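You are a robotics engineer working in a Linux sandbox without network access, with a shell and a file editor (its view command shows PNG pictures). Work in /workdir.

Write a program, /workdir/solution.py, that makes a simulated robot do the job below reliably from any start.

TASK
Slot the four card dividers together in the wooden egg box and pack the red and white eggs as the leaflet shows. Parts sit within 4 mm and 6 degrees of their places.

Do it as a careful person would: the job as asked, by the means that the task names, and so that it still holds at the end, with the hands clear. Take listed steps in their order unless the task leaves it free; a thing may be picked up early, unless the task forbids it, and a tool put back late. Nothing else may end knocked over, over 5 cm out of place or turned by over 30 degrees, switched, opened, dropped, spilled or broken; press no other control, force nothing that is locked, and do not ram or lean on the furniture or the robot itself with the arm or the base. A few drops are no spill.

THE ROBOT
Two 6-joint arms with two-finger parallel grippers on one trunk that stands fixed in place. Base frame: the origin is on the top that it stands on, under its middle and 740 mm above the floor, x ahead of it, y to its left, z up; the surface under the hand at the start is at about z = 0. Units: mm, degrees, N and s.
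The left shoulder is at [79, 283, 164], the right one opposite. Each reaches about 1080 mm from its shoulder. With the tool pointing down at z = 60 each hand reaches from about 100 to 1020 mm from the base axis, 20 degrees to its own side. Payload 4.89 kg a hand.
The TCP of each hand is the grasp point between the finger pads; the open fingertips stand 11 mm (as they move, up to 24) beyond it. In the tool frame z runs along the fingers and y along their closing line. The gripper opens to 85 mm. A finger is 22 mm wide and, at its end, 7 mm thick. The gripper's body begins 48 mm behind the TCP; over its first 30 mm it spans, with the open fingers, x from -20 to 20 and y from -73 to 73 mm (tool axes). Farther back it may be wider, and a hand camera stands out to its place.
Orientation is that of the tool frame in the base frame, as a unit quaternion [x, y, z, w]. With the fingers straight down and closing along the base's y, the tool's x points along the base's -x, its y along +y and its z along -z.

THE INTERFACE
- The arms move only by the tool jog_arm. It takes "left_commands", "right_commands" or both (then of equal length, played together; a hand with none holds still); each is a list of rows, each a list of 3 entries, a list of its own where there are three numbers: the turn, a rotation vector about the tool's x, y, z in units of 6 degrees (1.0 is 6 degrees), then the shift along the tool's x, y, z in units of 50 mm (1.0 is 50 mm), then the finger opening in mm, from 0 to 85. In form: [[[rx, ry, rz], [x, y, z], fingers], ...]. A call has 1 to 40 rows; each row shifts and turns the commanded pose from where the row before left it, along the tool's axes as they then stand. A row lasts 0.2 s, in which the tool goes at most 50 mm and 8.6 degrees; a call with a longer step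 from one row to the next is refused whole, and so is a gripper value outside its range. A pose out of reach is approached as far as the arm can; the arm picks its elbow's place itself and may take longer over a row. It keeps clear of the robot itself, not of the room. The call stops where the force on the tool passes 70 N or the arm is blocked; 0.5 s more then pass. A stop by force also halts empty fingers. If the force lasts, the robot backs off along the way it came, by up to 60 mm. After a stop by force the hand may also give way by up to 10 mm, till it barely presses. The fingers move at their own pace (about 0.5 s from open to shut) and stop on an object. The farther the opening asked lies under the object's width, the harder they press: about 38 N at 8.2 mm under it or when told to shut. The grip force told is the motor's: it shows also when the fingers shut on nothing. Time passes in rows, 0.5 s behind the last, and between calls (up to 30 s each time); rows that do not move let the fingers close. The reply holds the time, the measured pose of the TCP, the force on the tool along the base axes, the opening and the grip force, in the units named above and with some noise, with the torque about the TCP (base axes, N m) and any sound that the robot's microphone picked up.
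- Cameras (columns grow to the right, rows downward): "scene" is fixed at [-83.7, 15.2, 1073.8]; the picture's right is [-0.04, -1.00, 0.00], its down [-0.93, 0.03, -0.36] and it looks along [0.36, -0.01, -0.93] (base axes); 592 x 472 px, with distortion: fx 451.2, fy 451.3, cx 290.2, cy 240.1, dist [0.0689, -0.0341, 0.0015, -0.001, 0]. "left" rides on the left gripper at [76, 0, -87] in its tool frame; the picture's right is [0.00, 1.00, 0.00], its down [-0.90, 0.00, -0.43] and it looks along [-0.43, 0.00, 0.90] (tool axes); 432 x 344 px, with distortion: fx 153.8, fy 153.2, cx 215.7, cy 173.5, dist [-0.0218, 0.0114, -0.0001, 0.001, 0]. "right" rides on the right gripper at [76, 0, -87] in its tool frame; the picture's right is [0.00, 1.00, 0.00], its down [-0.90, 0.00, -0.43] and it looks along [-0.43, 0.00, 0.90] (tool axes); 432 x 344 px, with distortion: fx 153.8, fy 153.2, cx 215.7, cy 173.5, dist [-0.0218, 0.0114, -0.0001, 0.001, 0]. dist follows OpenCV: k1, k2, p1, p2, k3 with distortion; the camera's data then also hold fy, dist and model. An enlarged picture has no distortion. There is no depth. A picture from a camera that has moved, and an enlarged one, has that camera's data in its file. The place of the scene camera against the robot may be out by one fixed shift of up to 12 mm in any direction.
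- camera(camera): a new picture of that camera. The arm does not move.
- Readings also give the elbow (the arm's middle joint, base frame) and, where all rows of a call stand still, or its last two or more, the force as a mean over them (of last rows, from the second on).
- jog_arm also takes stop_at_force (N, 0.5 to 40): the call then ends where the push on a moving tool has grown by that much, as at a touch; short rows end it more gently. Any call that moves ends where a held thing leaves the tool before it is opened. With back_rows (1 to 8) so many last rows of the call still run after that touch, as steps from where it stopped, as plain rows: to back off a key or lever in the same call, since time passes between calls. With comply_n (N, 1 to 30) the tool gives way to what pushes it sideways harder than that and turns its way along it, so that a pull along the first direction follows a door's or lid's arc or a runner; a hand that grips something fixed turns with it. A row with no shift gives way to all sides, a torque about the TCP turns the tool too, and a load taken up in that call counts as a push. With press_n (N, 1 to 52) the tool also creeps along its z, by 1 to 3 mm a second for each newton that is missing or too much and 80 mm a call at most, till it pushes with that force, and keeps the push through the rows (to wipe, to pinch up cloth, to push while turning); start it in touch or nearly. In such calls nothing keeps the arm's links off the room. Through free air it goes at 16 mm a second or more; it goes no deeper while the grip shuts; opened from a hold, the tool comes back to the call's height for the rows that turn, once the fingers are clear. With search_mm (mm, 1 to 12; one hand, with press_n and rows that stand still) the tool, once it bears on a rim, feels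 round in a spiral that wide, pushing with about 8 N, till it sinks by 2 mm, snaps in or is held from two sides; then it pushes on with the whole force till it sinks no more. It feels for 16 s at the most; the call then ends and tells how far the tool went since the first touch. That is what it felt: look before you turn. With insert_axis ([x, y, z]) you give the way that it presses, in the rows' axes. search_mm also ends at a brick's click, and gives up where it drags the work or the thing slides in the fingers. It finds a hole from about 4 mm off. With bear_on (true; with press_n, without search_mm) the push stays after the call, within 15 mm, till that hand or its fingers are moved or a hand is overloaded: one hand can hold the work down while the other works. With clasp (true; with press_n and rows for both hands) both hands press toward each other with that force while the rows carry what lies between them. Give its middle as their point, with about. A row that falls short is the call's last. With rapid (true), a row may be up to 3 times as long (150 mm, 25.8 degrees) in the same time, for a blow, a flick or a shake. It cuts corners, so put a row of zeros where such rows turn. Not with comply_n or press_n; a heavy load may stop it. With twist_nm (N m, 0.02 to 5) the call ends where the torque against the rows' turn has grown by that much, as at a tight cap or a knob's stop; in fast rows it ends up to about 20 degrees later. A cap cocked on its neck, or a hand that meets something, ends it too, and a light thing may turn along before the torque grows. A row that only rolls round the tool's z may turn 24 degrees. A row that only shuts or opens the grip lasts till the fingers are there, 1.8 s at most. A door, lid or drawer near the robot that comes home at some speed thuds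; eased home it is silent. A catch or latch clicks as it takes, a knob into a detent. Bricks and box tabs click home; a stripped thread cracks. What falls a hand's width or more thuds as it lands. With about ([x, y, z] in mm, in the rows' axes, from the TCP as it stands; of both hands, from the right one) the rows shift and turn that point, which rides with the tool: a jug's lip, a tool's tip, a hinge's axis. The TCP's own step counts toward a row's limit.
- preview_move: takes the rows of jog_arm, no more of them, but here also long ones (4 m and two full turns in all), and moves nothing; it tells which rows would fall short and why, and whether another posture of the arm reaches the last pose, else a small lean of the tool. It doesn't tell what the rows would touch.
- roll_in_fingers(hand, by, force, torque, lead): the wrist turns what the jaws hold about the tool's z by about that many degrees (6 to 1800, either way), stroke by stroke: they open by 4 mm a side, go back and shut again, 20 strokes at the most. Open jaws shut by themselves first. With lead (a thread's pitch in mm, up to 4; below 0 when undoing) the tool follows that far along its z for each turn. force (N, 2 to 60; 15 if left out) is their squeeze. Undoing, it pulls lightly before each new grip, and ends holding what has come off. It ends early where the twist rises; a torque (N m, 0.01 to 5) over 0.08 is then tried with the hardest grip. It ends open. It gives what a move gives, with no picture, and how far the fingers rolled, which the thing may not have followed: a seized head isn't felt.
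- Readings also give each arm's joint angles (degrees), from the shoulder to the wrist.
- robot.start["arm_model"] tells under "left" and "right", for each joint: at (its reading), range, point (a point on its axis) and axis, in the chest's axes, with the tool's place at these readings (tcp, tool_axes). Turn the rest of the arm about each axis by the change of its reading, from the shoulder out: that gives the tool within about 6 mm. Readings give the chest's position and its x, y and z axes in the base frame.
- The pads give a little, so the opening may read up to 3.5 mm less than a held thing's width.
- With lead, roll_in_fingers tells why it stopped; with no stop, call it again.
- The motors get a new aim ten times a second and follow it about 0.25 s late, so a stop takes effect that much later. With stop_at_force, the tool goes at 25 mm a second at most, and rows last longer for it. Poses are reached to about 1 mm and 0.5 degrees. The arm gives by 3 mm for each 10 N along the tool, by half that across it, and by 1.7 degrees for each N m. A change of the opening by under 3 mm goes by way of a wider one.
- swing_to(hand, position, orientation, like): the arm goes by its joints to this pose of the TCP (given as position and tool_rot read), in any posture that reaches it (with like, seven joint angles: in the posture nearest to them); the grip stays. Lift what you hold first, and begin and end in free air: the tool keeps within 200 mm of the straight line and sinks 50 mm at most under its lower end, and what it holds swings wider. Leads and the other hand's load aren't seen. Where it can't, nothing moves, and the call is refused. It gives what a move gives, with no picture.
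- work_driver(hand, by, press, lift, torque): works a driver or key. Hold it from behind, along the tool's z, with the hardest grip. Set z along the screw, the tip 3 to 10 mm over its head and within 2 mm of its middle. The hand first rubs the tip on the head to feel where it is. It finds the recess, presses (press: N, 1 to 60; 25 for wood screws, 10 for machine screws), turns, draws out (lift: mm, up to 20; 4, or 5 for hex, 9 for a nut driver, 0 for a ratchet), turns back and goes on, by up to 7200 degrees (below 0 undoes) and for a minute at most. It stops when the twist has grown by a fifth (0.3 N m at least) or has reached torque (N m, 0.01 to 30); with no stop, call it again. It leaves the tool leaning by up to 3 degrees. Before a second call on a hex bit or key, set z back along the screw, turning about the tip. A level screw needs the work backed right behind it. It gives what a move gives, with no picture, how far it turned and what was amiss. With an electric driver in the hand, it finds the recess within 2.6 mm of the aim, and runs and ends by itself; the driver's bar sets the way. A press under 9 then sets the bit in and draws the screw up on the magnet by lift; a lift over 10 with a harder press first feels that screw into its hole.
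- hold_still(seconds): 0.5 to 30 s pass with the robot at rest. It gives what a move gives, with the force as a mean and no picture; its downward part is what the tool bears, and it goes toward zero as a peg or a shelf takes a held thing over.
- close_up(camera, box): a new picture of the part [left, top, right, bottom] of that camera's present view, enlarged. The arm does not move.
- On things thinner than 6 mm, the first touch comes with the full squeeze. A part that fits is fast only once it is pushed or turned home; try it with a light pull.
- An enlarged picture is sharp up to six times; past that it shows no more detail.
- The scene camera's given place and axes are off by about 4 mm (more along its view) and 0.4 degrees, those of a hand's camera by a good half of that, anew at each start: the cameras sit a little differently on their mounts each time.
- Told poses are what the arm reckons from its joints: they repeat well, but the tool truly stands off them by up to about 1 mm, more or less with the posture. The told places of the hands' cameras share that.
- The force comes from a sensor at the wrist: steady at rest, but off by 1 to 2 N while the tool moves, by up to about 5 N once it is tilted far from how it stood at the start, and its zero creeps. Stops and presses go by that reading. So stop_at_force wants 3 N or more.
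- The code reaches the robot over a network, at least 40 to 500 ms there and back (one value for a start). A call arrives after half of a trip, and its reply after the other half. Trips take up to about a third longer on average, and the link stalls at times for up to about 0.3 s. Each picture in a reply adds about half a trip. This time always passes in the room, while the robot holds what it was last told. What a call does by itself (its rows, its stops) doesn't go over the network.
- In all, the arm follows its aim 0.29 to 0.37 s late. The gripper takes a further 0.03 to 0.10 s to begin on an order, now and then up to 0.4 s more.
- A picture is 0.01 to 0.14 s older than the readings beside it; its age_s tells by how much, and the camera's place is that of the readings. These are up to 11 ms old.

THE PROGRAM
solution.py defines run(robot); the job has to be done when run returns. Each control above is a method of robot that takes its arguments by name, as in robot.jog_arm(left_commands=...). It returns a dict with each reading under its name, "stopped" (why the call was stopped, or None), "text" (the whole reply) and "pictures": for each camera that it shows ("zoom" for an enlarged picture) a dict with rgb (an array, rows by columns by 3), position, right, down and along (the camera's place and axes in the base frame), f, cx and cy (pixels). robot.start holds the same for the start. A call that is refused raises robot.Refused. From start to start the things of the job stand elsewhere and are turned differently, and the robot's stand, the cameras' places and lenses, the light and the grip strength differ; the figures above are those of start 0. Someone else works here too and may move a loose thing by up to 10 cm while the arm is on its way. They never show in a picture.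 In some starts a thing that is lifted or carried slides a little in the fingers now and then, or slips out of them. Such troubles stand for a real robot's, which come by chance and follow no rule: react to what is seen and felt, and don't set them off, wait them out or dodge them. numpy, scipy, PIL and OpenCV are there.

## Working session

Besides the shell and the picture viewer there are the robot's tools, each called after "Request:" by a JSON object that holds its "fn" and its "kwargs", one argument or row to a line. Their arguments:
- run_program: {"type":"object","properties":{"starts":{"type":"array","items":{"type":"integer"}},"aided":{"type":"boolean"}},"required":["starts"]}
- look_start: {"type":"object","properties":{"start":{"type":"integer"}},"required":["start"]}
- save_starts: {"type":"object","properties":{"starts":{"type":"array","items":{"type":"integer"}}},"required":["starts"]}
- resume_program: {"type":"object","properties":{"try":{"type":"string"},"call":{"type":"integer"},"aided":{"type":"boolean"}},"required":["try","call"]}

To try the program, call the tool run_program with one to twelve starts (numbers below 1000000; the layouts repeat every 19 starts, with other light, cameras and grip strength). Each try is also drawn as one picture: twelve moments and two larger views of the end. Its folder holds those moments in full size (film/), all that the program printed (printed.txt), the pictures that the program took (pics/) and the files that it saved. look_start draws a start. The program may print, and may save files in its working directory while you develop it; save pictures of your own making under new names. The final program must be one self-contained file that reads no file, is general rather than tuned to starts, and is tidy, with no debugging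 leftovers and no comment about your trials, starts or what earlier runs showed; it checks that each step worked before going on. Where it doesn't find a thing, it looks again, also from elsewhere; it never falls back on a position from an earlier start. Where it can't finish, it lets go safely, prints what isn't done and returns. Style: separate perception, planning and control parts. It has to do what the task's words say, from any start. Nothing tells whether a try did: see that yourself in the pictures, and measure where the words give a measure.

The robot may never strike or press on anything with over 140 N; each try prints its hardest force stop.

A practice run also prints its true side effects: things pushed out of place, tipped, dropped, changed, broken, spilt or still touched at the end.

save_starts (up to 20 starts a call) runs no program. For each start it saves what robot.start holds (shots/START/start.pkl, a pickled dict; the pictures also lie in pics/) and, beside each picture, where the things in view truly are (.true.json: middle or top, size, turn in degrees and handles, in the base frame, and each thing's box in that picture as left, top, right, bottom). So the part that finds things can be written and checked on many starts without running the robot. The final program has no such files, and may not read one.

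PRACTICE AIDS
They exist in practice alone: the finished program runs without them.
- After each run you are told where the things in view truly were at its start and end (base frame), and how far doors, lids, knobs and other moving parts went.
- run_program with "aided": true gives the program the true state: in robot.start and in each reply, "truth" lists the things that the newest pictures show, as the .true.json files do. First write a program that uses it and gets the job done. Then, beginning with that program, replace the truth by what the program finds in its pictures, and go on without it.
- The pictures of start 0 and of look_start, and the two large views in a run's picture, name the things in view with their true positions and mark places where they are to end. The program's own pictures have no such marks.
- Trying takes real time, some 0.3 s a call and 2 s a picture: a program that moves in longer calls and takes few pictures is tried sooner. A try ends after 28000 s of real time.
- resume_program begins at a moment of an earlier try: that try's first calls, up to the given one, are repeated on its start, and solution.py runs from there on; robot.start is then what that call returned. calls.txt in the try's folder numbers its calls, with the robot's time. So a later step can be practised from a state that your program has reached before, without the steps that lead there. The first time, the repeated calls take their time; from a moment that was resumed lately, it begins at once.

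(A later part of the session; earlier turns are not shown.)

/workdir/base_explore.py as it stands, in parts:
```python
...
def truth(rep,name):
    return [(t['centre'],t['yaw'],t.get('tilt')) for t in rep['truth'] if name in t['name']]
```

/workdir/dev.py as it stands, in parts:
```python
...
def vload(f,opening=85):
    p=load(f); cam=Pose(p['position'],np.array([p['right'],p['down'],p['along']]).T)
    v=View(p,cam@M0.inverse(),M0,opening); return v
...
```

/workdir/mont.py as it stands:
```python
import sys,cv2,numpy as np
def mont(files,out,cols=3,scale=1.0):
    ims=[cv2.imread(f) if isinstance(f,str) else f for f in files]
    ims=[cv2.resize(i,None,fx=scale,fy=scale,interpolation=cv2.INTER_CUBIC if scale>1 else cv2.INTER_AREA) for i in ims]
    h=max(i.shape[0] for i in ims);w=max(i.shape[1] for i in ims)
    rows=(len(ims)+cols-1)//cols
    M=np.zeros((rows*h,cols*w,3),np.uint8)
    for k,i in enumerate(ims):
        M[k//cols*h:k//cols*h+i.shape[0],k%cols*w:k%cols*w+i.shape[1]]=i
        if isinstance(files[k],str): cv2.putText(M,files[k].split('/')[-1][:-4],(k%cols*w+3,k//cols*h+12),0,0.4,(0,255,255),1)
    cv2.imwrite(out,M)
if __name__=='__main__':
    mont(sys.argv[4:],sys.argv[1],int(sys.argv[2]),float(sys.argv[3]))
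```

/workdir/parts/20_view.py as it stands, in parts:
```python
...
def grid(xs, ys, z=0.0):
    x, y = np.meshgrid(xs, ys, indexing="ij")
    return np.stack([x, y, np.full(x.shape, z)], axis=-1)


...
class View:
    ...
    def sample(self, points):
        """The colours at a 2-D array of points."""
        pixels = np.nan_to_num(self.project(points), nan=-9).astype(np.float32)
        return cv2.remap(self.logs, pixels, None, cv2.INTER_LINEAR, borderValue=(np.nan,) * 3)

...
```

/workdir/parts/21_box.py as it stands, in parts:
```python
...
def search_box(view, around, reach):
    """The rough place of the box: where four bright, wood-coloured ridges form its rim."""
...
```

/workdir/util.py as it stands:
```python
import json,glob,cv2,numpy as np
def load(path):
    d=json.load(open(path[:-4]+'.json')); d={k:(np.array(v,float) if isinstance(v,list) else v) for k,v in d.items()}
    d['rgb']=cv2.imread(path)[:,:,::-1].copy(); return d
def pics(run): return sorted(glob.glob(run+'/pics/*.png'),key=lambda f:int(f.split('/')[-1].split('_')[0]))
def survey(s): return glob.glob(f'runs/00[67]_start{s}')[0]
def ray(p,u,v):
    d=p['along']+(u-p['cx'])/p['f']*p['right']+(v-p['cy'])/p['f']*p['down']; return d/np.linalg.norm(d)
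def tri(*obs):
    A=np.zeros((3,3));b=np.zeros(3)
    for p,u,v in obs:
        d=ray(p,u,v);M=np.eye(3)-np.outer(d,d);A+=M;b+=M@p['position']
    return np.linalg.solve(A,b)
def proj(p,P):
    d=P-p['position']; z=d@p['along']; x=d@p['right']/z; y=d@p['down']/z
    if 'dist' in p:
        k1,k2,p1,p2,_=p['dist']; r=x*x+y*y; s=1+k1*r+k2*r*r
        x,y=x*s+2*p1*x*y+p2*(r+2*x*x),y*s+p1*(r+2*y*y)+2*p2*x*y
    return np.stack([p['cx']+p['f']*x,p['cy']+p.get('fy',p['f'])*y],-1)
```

View /workdir/tmp/m.png

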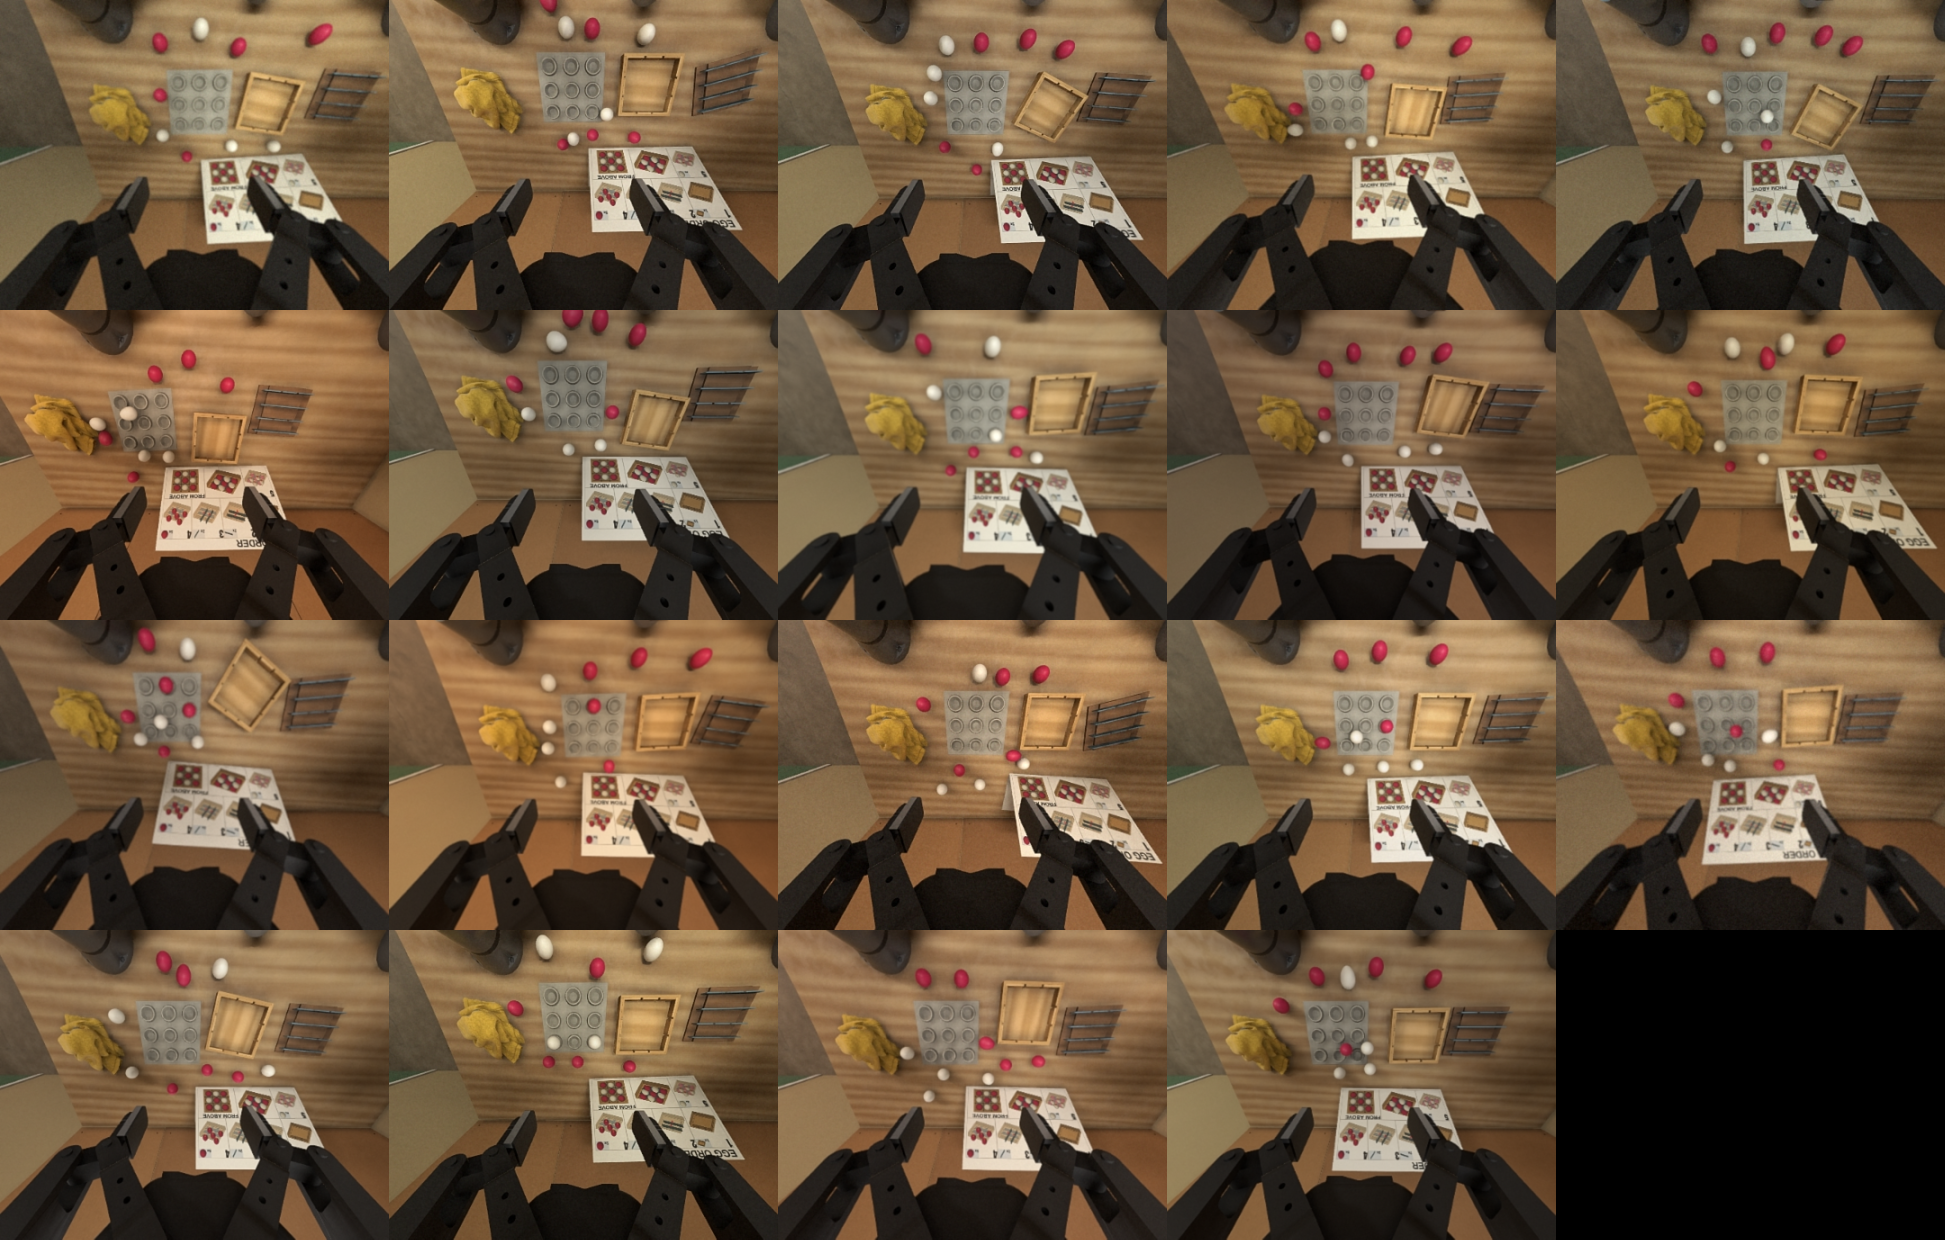

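View /workdir/runs/008_start12/film.png

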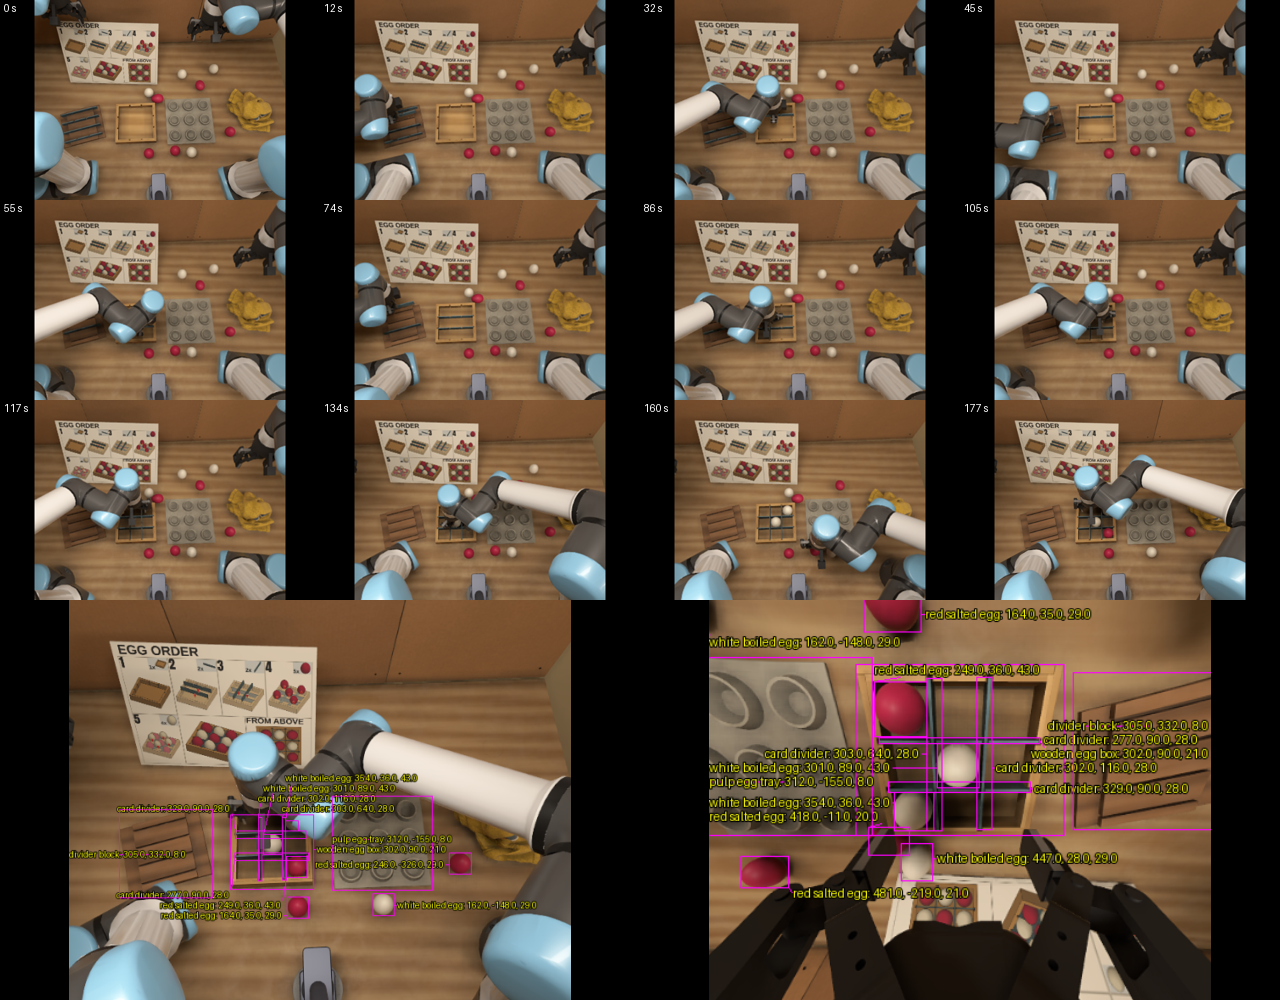

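```bash
cd /workdir && cat runs/008_start12/solution.py | sed -n '38,200p'; head -c 1500 runs/007_start12/truth.json; ls runs/007_start12; cat runs/007_start12/solution.py | sed -n '38,200p'
```

```text
    return [(t['centre'],t['yaw'],t.get('tilt')) for t in rep['truth'] if name in t['name']]
def run(robot):
    L=Arm(robot,'left'); R=Arm(robot,'right')
    L.go([400,300,350],down(0)); R.go([400,-330,350],down(0))
    jobs=[((325.7,336.8),(302+27,90),-90,0),((244.2,316.5),(302-27,90),-90,-15),((366.5,346.5),(302,90+27),0,0),((285,326.7),(302,90-27),0,0)]
    for k,(src,dst,yaw,tilt) in enumerate(jobs):
        Rg=down(-76,-tilt); z=Rg.apply([0,0,1])
        g=np.array([*src,22.])-24.5*z+[0,0,2 if tilt else 0]
        L.go(g+[0,0,70],Rg,fingers=20)
        L.go(g,step=10)
        L.go(fingers=0)
        L.go(g+[0,0,60],step=10)
        if k==0:
            pic=zoom_at(robot,'left',g+[0,0,60]+Rg.apply([60,0,10]),3)
            L.go([300,100,160],down(0,0))
            R.go([300,-200,300],down(90,0))
            R.go([300,-20,170],down(90,-64.5))
            pic=zoom_at(robot,'right',[300,100,140],3)
            zoom_at(robot,'right',[350,100,135],6,pic)
            R.go([400,-330,350],down(0))
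        Rg=down(yaw,-tilt); z=Rg.apply([0,0,1])
        g=np.array([*dst,27.])-24.5*z+[0,0,2 if tilt else 0]
        L.go(g+[0,0,50],Rg)
        L.go(g+[0,0,33],Rg)
        pic=zoom_at(robot,'left',np.array([*dst,42])+down(yaw).apply([70,0,0]),4)
        for h in (27,22,16,10,4):
            if L.go(g+[0,0,h],step=2,stop_at_force=8)['stopped']: break
        L.go(g+[0,0,-5],step=1,stop_at_force=8)
        L.go(fingers=16)
        L.go(g+[0,0,70])
        print(truth(robot.camera(camera='left'),'divider'))
    L.go([330,90,120],down(0,0),fingers=85)
    robot.close_up(camera='left',box=[108,40,324,212])
    L.go([400,450,350],down(0))
    for src,dst,w,zt in (((540,-136),(302,90),36,29),((563,-293),(302+53,90-53),38,32),((171,-78),(302-53,90-53),30,35)):
        R.go([*src,130],down(0),fingers=62)
        R.go([*src,zt+22.5],step=15)
        R.go(fingers=w)
        R.go([*src,130],step=15)
        zoom_at(robot,'right',R.p+[0,0,-25],3)
        print(truth(robot.camera(camera='right'),'ed egg'))
        R.go([*dst,130],down(45))
        R.go([*dst,zt+22.5+13+5],step=15)
        R.go([*dst,zt+22.5+13-5],step=1,stop_at_force=3)
        R.go(fingers=50)
        R.go([*dst,130],step=15)
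    R.go([330,90,140],down(0,0),fingers=85)
    rep=robot.close_up(camera='right',box=[108,40,324,212])
    print(truth(rep,'ed egg'))
[{"name": "wooden egg box", "centre": [302.0, 90.0, 21.0], "size": [177.0, 177.0, 42.0], "yaw": -90.0, "tilt": 0, "foot_top_z": [0.0, 42.0]}, {"name": "card divider", "centre": [244.0, 317.0, 22.0], "size": [161.0, 3.0, 28.0], "yaw": -76.0, "tilt": 0, "foot_top_z": [8.0, 36.0]}, {"name": "card divider", "centre": [285.0, 327.0, 22.0], "size": [161.0, 3.0, 28.0], "yaw": -76.0, "tilt": 180, "foot_top_z": [8.0, 36.0]}, {"name": "card divider", "centre": [326.0, 337.0, 22.0], "size": [161.0, 3.0, 28.0], "yaw": -76.0, "tilt": 0, "foot_top_z": [8.0, 36.0]}, {"name": "card divider", "centre": [367.0, 346.0, 22.0], "size": [161.0, 3.0, 28.0], "yaw": -76.0, "tilt": 180, "foot_top_z": [8.0, 36.0]}, {"name": "red salted egg", "centre": [171.0, -78.0, 29.0], "size": [43.0, 41.0, 58.0], "yaw": -21.0, "tilt": 0, "foot_top_z": [0.0, 58.0]}, {"name": "red salted egg", "centre": [246.0, -326.0, 29.0], "size": [43.0, 41.0, 58.0], "yaw": -94.0, "tilt": 0, "foot_top_z": [0.0, 58.0]}, {"name": "red salted egg", "centre": [164.0, 35.0, 29.0], "size": [43.0, 41.0, 58.0], "yaw": 53.0, "tilt": 0, "foot_top_z": [0.0, 58.0]}, {"name": "red salted egg", "centre": [481.0, -219.0, 21.0], "size": [43.0, 41.0, 58.0], "yaw": 73.0, "tilt": 115, "foot_top_z": [-18.0, 60.0]}, {"name": "red salted egg", "centre": [418.0, -11.0, 20.0], "size": [43.0, 41.0, 58.0], "yaw": -179.0, "tilt": 91, "foot_top_z": [-7.0, 48.0]}, {"name": "white boiled egg", "centre": [540.0, -136.0, 29.0], "size": [43.0, 41.0, 58.0], "yaw":calls.txt
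film
film.png
pics
printed.txt
solution.py
truth.json
    return [(t['centre'],t['yaw'],t.get('tilt')) for t in rep['truth'] if name in t['name']]
import io,contextlib,json
def run(robot):
  with contextlib.redirect_stdout(io.StringIO()):
    L=Arm(robot,'left'); R=Arm(robot,'right')
    T={}
    def shot(side,box=None):
        rep=robot.close_up(camera=side,box=box) if box else robot.camera(camera=side)
        for t in rep['truth']: T[(t['name'],tuple(t.get('centre',[])))]=t
    for t in robot.start['truth']: T[(t['name'],tuple(t.get('centre',[])))]=t
    L.go([L.p[0],L.p[1],440]); R.go([R.p[0],R.p[1],440])
    L.go([340,200,440],down(0)); R.go([340,-170,440],down(0))
    for s in ('left','right'):
        shot(s); shot(s,[93,4,339,200])
    L.go([450,420,440]); R.go([300,-50,330],down(0,-15)); shot('right'); 
    R.go([200,-80,250],down(150,0)); shot('right')
    json.dump(list(T.values()),open('truth.json','w'))
```

```bash
cd /workdir && python3 - <<'E'
from dev import *
ims=[]
for s in range(19):
    v=vload(pics(survey(s))[4]); w=vload(pics(survey(s))[3])
    b=search_box(w,(320,20),200)
    st=np.arange(-100,100,1.)
    im=v.sample(grid(-st,-st,14)+b.origin)
    im=np.clip(np.nan_to_num(np.exp(im)-8),0,255).astype(np.uint8)[:,:,::-1].copy()
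    t=''
    try: t=[x['yaw'] for x in json.load(open(survey(s)+'/truth.json')) if 'box' in x['name']][0]
    except Exception: pass
    cv2.putText(im,f'{s} {t}',(3,14),0,0.5,(255,255,255)); ims.append(im)
mont(ims,'tmp/m.png',7,1)
E
head -22 runs/008_start12/printed.txt | cut -c1-150; ls runs/003_start12/pics | head -30
```

```text
left go [400. 300. 350.] err [-0.1  0.3 -0.8] [0.   0.23 0.  ] [0.2, 0.1, -0.2] [-0.01, 0.05, 0.0] 85.2 0.1 1.7 []
right go [ 400. -330.  350.] err [ 0.   0.4 -0.2] [0.34 0.11 0.11] [0.2, 0.0, 1.1] [0.01, 0.06, 0.01] 85.2 0.0 3.6 []
left go [325.7 336.8 116.5] err [-0.1 -0.2 -0.2] [-0.14 -0.18 -0.1 ] [0.1, 0.5, -0.1] [-0.08, 0.02, 0.02] 20.4 0.1 6.4 []
left go [325.7 336.8  46.5] err [ 0.5 -0.2 -0.7] [-0.21 -0.27  0.13] [-0.1, 0.1, 0.1] [-0.02, -0.01, 0.02] 20.4 0.1 8.6 []
left go [325.7 336.8  46.5] err [-0.9 -0.1 -0.6] [-0.12 -0.34 -0.03] [0.2, 0.2, -0.7] [-0.03, -0.05, -0.01] 2.9 37.2 9.9 []
left go [325.7 336.8 106.5] err [-0.7  0.  -0.6] [-0.21 -0.27 -0.03] [0.3, 0.6, -1.0] [-0.08, 0.04, 0.0] 2.9 37.3 11.9 []
left go [300. 100. 160.] err [-1.1  0.3 -0.8] [-0.11 -0.23 -0.23] [0.6, 0.1, -1.0] [-0.02, 0.1, 0.0] 2.9 37.5 15.3 []
right go [ 300. -200.  300.] err [-0.5  0.3 -0.4] [-0.32  0.   -0.16] [-0.1, 0.0, 0.2] [0.01, -0.03, 0.02] 85.2 0.2 18.6 []
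right go [300. -20. 170.] err [-0.1 -0.5 -0.8] [ 0.05 -0.27 -0.22] [-0.8, -2.2, -1.3] [0.39, -0.06, -0.08] 85.2 0.1 21.2 []
right go [ 400. -330.  350.] err [-0.8 -0.1 -0.3] [0.11 0.23 0.11] [-0.5, 0.0, 0.3] [-0.01, -0.06, -0.01] 85.2 0.1 25.8 []
left go [329.   90.  101.5] err [ 0.3  0.4 -1.1] [ 0.16  0.   -0.08] [0.0, 0.6, -0.5] [-0.09, 0.01, 0.02] 2.9 38.0 29.0 []
left go [329.   90.   84.5] err [ 0.1  0.5 -1.1] [ 0.16  0.   -0.08] [0.1, 0.2, -0.5] [-0.04, 0.03, 0.01] 2.9 37.4 30.1 []
left go [329.   90.   78.5] err [-0.6  0.5 -0.5] [ 0.   -0.16 -0.  ] [-1.2, 0.0, 0.9] [0.0, 0.02, 0.06] 2.9 38.2 32.0 []
left go [329.   90.   73.5] err [-0.4  0.7 -0.5] [ 0.08  0.08 -0.  ] [-0.8, 0.4, 0.0] [-0.08, 0.03, 0.01] 2.9 37.2 33.5 []
left go [329.   90.   67.5] err [-0.4  0.8 -0.9] [-0.16 -0.   -0.16] [-3.0, 0.3, 0.9] [-0.06, 0.09, 0.03] 2.9 37.4 35.0 []
left go [329.   90.   61.5] err [-0.5  0.5 -1. ] [ 0.16  0.   -0.  ] [-0.4, -0.1, -0.3] [0.01, -0.05, 0.02] 2.9 37.8 36.4 []
left go [329.   90.   55.5] err [-0.3  0.4 -1.5] [ 0.16  0.   -0.  ] [0.3, 0.2, 0.1] [-0.05, 0.04, 0.02] 2.9 37.5 37.8 []
left go [329.   90.   46.5] err [-0.6  0.6  5.7] [ 0.08 -0.08 -0.08] [0.0, 0.2, 0.8] [0.03, -0.01, 0.0] 2.9 37.6 39.9 ['stopped in row 7 (left hand): 
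left go [328.4  90.6  52.2] err [-0.1  0.   0. ] [ 0.   -0.    0.08] [-0.1, 0.2, 0.2] [-0.04, 0.0, 0.01] 16.1 0.1 41.2 []
left go [329.   90.  121.5] err [-0.2 -0.1 -0.2] [0.08 0.08 0.08] [-0.2, 0.3, -0.2] [-0.04, -0.03, 0.0] 16.1 0.1 42.4 []
[([244.0, 317.0, 22.0], -76.0, 0), ([285.0, 327.0, 22.0], -76.0, 180), ([329.0, 90.0, 28.0], -90.0, 0), ([366.0, 347.0, 22.0], -76.0, 180), ([305.0, 3
left go [245.73 310.35 117.67] err [ 0.27 -0.25 -0.67] [ 0.02  0.26 -0.07] [0.3, 0.9, 0.2] [-0.12, 0.05, 0.03] 19.9 0.0 44.8 []
000_left.json
000_left.png
000_right.json
000_right.png
000_scene.json
000_scene.png
001_zoom.json
001_zoom.png
002_zoom.json
002_zoom.png
003_zoom.json
003_zoom.png
004_zoom.json
004_zoom.png
006_left.json
006_left.png
009_left.json
009_left.png
010_zoom.json
010_zoom.png
012_left.json
012_left.png
013_zoom.json
013_zoom.png
014_zoom.json
014_zoom.png
015_zoom.json
015_zoom.png
018_left.json
018_left.png
```

View /workdir/tmp/m.png

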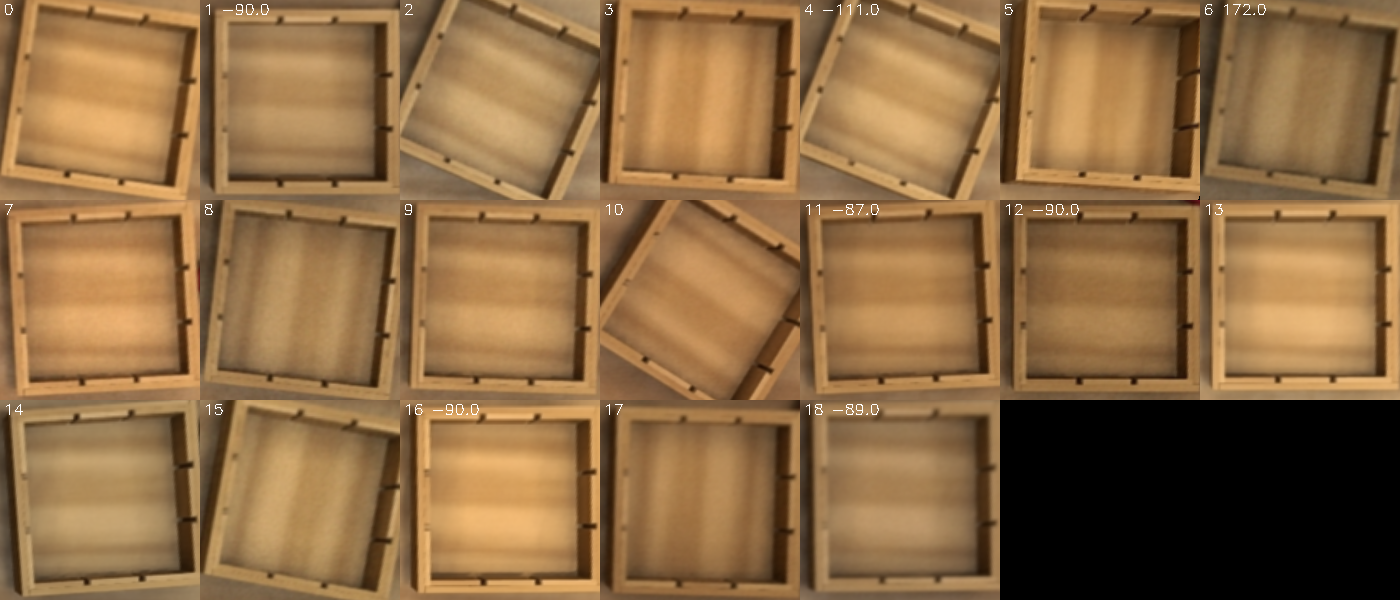

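```bash
cd /workdir && python3 - <<'E'
from dev import *
fs=pics('runs/002_start1'); print(fs[:12])
ims=[cv2.imread(f) for f in pics('runs/003_start12')[3:7]]
mont(ims,'tmp/m.png',2,1.2)
E
cat runs/003_start12/pics/006_left.json
```

```text
['runs/002_start1/pics/000_scene.png', 'runs/002_start1/pics/000_left.png', 'runs/002_start1/pics/000_right.png']
{"position": [299.5, 330.8, 361.1], "right": [-0.0002, 1.0, 0.0021], "down": [1.0, 0.0002, -0.0007], "along": [-0.0007, 0.0021, -1.0], "f": 153.8, "cx": 215.7, "cy": 173.5, "fy": 153.2, "dist": [-0.0218, 0.0114, -0.0001, 0.001, 0], "model": "radial", "age_s": 0.114}
```

View /workdir/tmp/m.png

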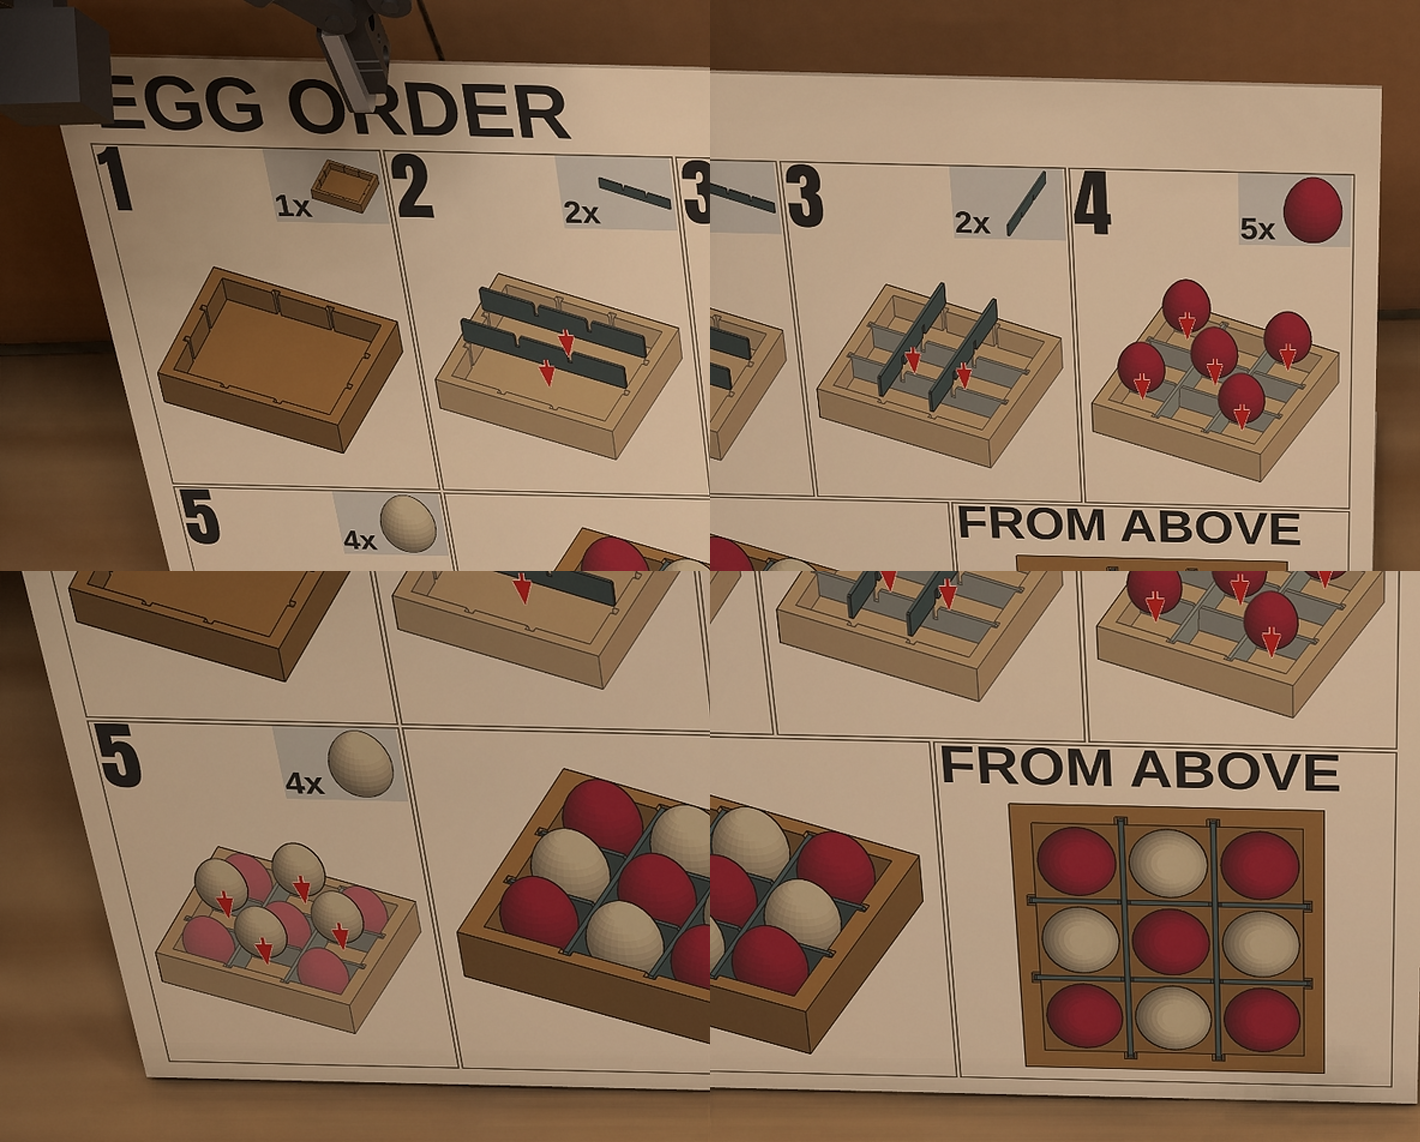

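```bash
cd /workdir && cat t_prev.py; grep -h "stopped in" runs/008_start12/printed.txt | head -3 | cut -c100-400; head -5 runs/008_start12/calls.txt | cut -c1-200; grep -h "leant\|reach" runs/009_start12/printed.txt | cut -c1-330 | head; python3 --version; python3 -c "
import pickle;d=pickle.load(open('shots/1/start.pkl','rb'));print(d.keys());p=d['pictures']['left'];print({k:v for k,v in p.items() if k!='rgb'});print(d['left_position'],d['left_tool_rot'])"
```

```text
import pickle,re
exec(open('parts/10_geometry.py').read());exec(open('parts/30_arm_model.py').read())
np.set_printoptions(precision=0,suppress=True,linewidth=200)
print(Posture('left',[Pose(np.array([329.8,330.7,249.6]),pointing_down(0,25.5))]).joints, '[-6.9, -16.0, 115.0, 73.8, 93.0, -6.2]')
res={}
for side,cp,cR,rows,op,oR,text in pickle.load(open('runs/009_start12/prev.pkl','rb')):
    P=[];p=Pose(cp,cR)
    for r in rows: p=p@Pose(np.array(r[1])*50,turn(np.array(r[0])*6));P.append(p)
    m=re.search(r'\(rows? (\d+)[^:]*: ([^;]*)',text); k=int(m.group(1))-1 if m else len(P)
    po=Posture(side,P); ot=Posture('left' if side=='right' else 'right',[Pose(op,oR)])
    hs=np.concatenate([hand_spheres(85),finger_spheres(85)]); H=po.carried(hs[:,:3]); W,wr=po.link_spheres(['wrist 1','wrist 2','wrist 3']); A,ar=po.link_spheres(['upper arm','elbow','forearm'])
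    c={}
    for n in ['foot','column','shoulder','upper arm','forearm']:
        c['hand-'+n]=(po.distance(H,[n])-hs[:,3]).min(1)
        if n!='forearm': c['wrist-'+n]=(po.distance(W,[n])-wr).min(1)
    for n,(X,r) in dict(hand=(H,hs[:,3]),wrist=(W,wr),arm=(A,ar)).items():
        c[n+'-post']=(post_distance(X)-r).min(1); c[n+'-other']=(ot.distance(X)-r).min(1)
    if m:
        n=min(c,key=lambda n:c[n][k])
        res.setdefault((m.group(2)[:40],n if po.in_range[k] else 'range'),[]).append(round(c[n][k]))
    else:
        n=min(c,key=lambda n:c[n].min()); res.setdefault(('ok',n),[]).append(round(c[n].min()))
for k,v in sorted(res.items()): print(k,sorted(v)[:8] if k[0]=='ok' else sorted(v))
0.0] 2.9 37.6 39.9 ['stopped in row 7 (left hand): the force on the tool changed by as much as was asked; the commanded pose now li']
1, 0.02] 2.9 37.8 63.6 ['stopped in row 8 (left hand): the force on the tool changed by as much as was asked; the commanded pose now li']
0.04] 2.9 37.9 87.9 ['stopped in row 7 (left hand): the force on the tool changed by as much as was asked; the commanded pose now li']
1 1.7 s jog_arm
2 3.6 s jog_arm
3 6.4 s jog_arm
4 8.6 s jog_arm
5 9.9 s jog_arm
right go [ 492.47 -219.    109.03] err [-16.07   2.8    3.77] [0.26 0.9  0.  ] [-1.7, -2.4, 0.6] [0.16, -0.16, -0.28] 61.9 0.0 110.3 ['the right wrist leant on something, up to 35 N', 'hardest press of base, trunk or arm so far: 35 N', 'stops so far: 1', 'stopped in row 7 (right hand): the arm was blocked (hand on something outs
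right go [ 492.47 -219.     29.03] err [-15.07   0.9   17.97] [0.   0.51 0.  ] [-1.6, -2.2, 0.7] [0.14, -0.19, -0.25] 61.9 0.1 115.2 ['the right wrist leant on something, up to 74 N', 'hardest press of base, trunk or arm so far: 69 N', 'stops so far: 2', 'stopped in row 17 (right hand): the arm was blocked; the commanded pose is
right go [ 492.47 -219.    109.03] err [-4.47  0.4  -0.83] [ 0.05 -0.82 -0.1 ] [-1.2, -2.3, -0.3] [0.13, -0.1, -0.29] 37.9 11.8 118.2 ['the right wrist leant on something, up to 51 N', 'hardest press of base, trunk or arm so far: 69 N', 'stops so far: 2']
right go [ 467.88 -200.    116.  ] err [ 22.22 -18.5   -8.1 ] [  -0.02 -113.49   -0.3 ] [-2.0, -2.0, 0.7] [0.12, -0.28, -0.24] 37.6 11.6 119.8 ['the right wrist leant on something, up to 62 N', 'hardest press of base, trunk or arm so far: 69 N', 'stops so far: 3', 'stopped in row 2 (right hand): the arm was blocked (hand on some
right go [ 467.88 -200.     44.  ] err [ 1.92 -1.7   8.1 ] [ 0.14 -7.64 -0.21] [-1.0, 1.2, -0.8] [0.01, -0.05, -0.13] 37.6 10.8 123.7 ['the right forearm leant on something, up to 220 N', 'hardest press of base, trunk or arm so far: 69 N', 'stops so far: 4', 'stopped in row 15 (right hand): the arm was blocked (forearm on someth
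right go [ 467.88 -200.     32.  ] err [0.42 0.1  9.1 ] [ 0.05 -0.05  0.1 ] [-0.2, 1.6, -0.8] [-0.02, 0.01, -0.16] 37.6 11.1 127.4 ['the right forearm leant on something, up to 81 N', 'hardest press of base, trunk or arm so far: 80 N', 'stops so far: 5', 'stopped in row 15 (right hand): the arm was blocked (forearm on something 
right go [ 468.3 -199.9   41.1] err [-0.2  0.1  0. ] [0.   0.15 0.  ] [-0.3, 1.2, -0.6] [0.01, -0.08, -0.11] 61.9 0.0 128.9 ['the right forearm leant on something, up to 38 N', 'hardest press of base, trunk or arm so far: 80 N', 'stops so far: 5']
right go [ 470.1 -200.    46.9] err [-0.   0.7  0. ] [ 0.21  0.18 -0.09] [-0.8, 1.4, -0.7] [-0.04, -0.12, -0.13] 34.8 0.0 148.4 ['the right forearm leant on something, up to 15 N', 'hardest press of base, trunk or arm so far: 80 N', 'stops so far: 7']
Python 3.13.15
dict_keys(['stopped', 'text', 't', 'left_position', 'left_tool_rot', 'left_wrist_force', 'left_torque', 'left_opening', 'left_finger_force', 'left_joint angles', 'left_elbow', 'right_position', 'right_tool_rot', 'right_wrist_force', 'right_torque', 'right_opening', 'right_finger_force', 'right_joint angles', 'right_elbow', 'chest position', 'chest axes', 'pictures', 'arm_model'])
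{'position': array([454.7, 186.4, 381.2]), 'right': array([-8.e-04,  1.e+00, -2.e-04]), 'down': array([9.032e-01, 8.000e-04, 4.292e-01]), 'along': array([ 4.292e-01,  3.000e-04, -9.032e-01]), 'f': 153.8, 'cx': 215.7, 'cy': 173.5, 'fy': 153.2, 'dist': array([-0.0218,  0.0114, -0.0001,  0.001 ,  0.    ]), 'model': 'radial', 'age_s': 0.023}
[529.4, 185.7, 294.0] [0.0, 1.0, 0.0, 0.0]
```

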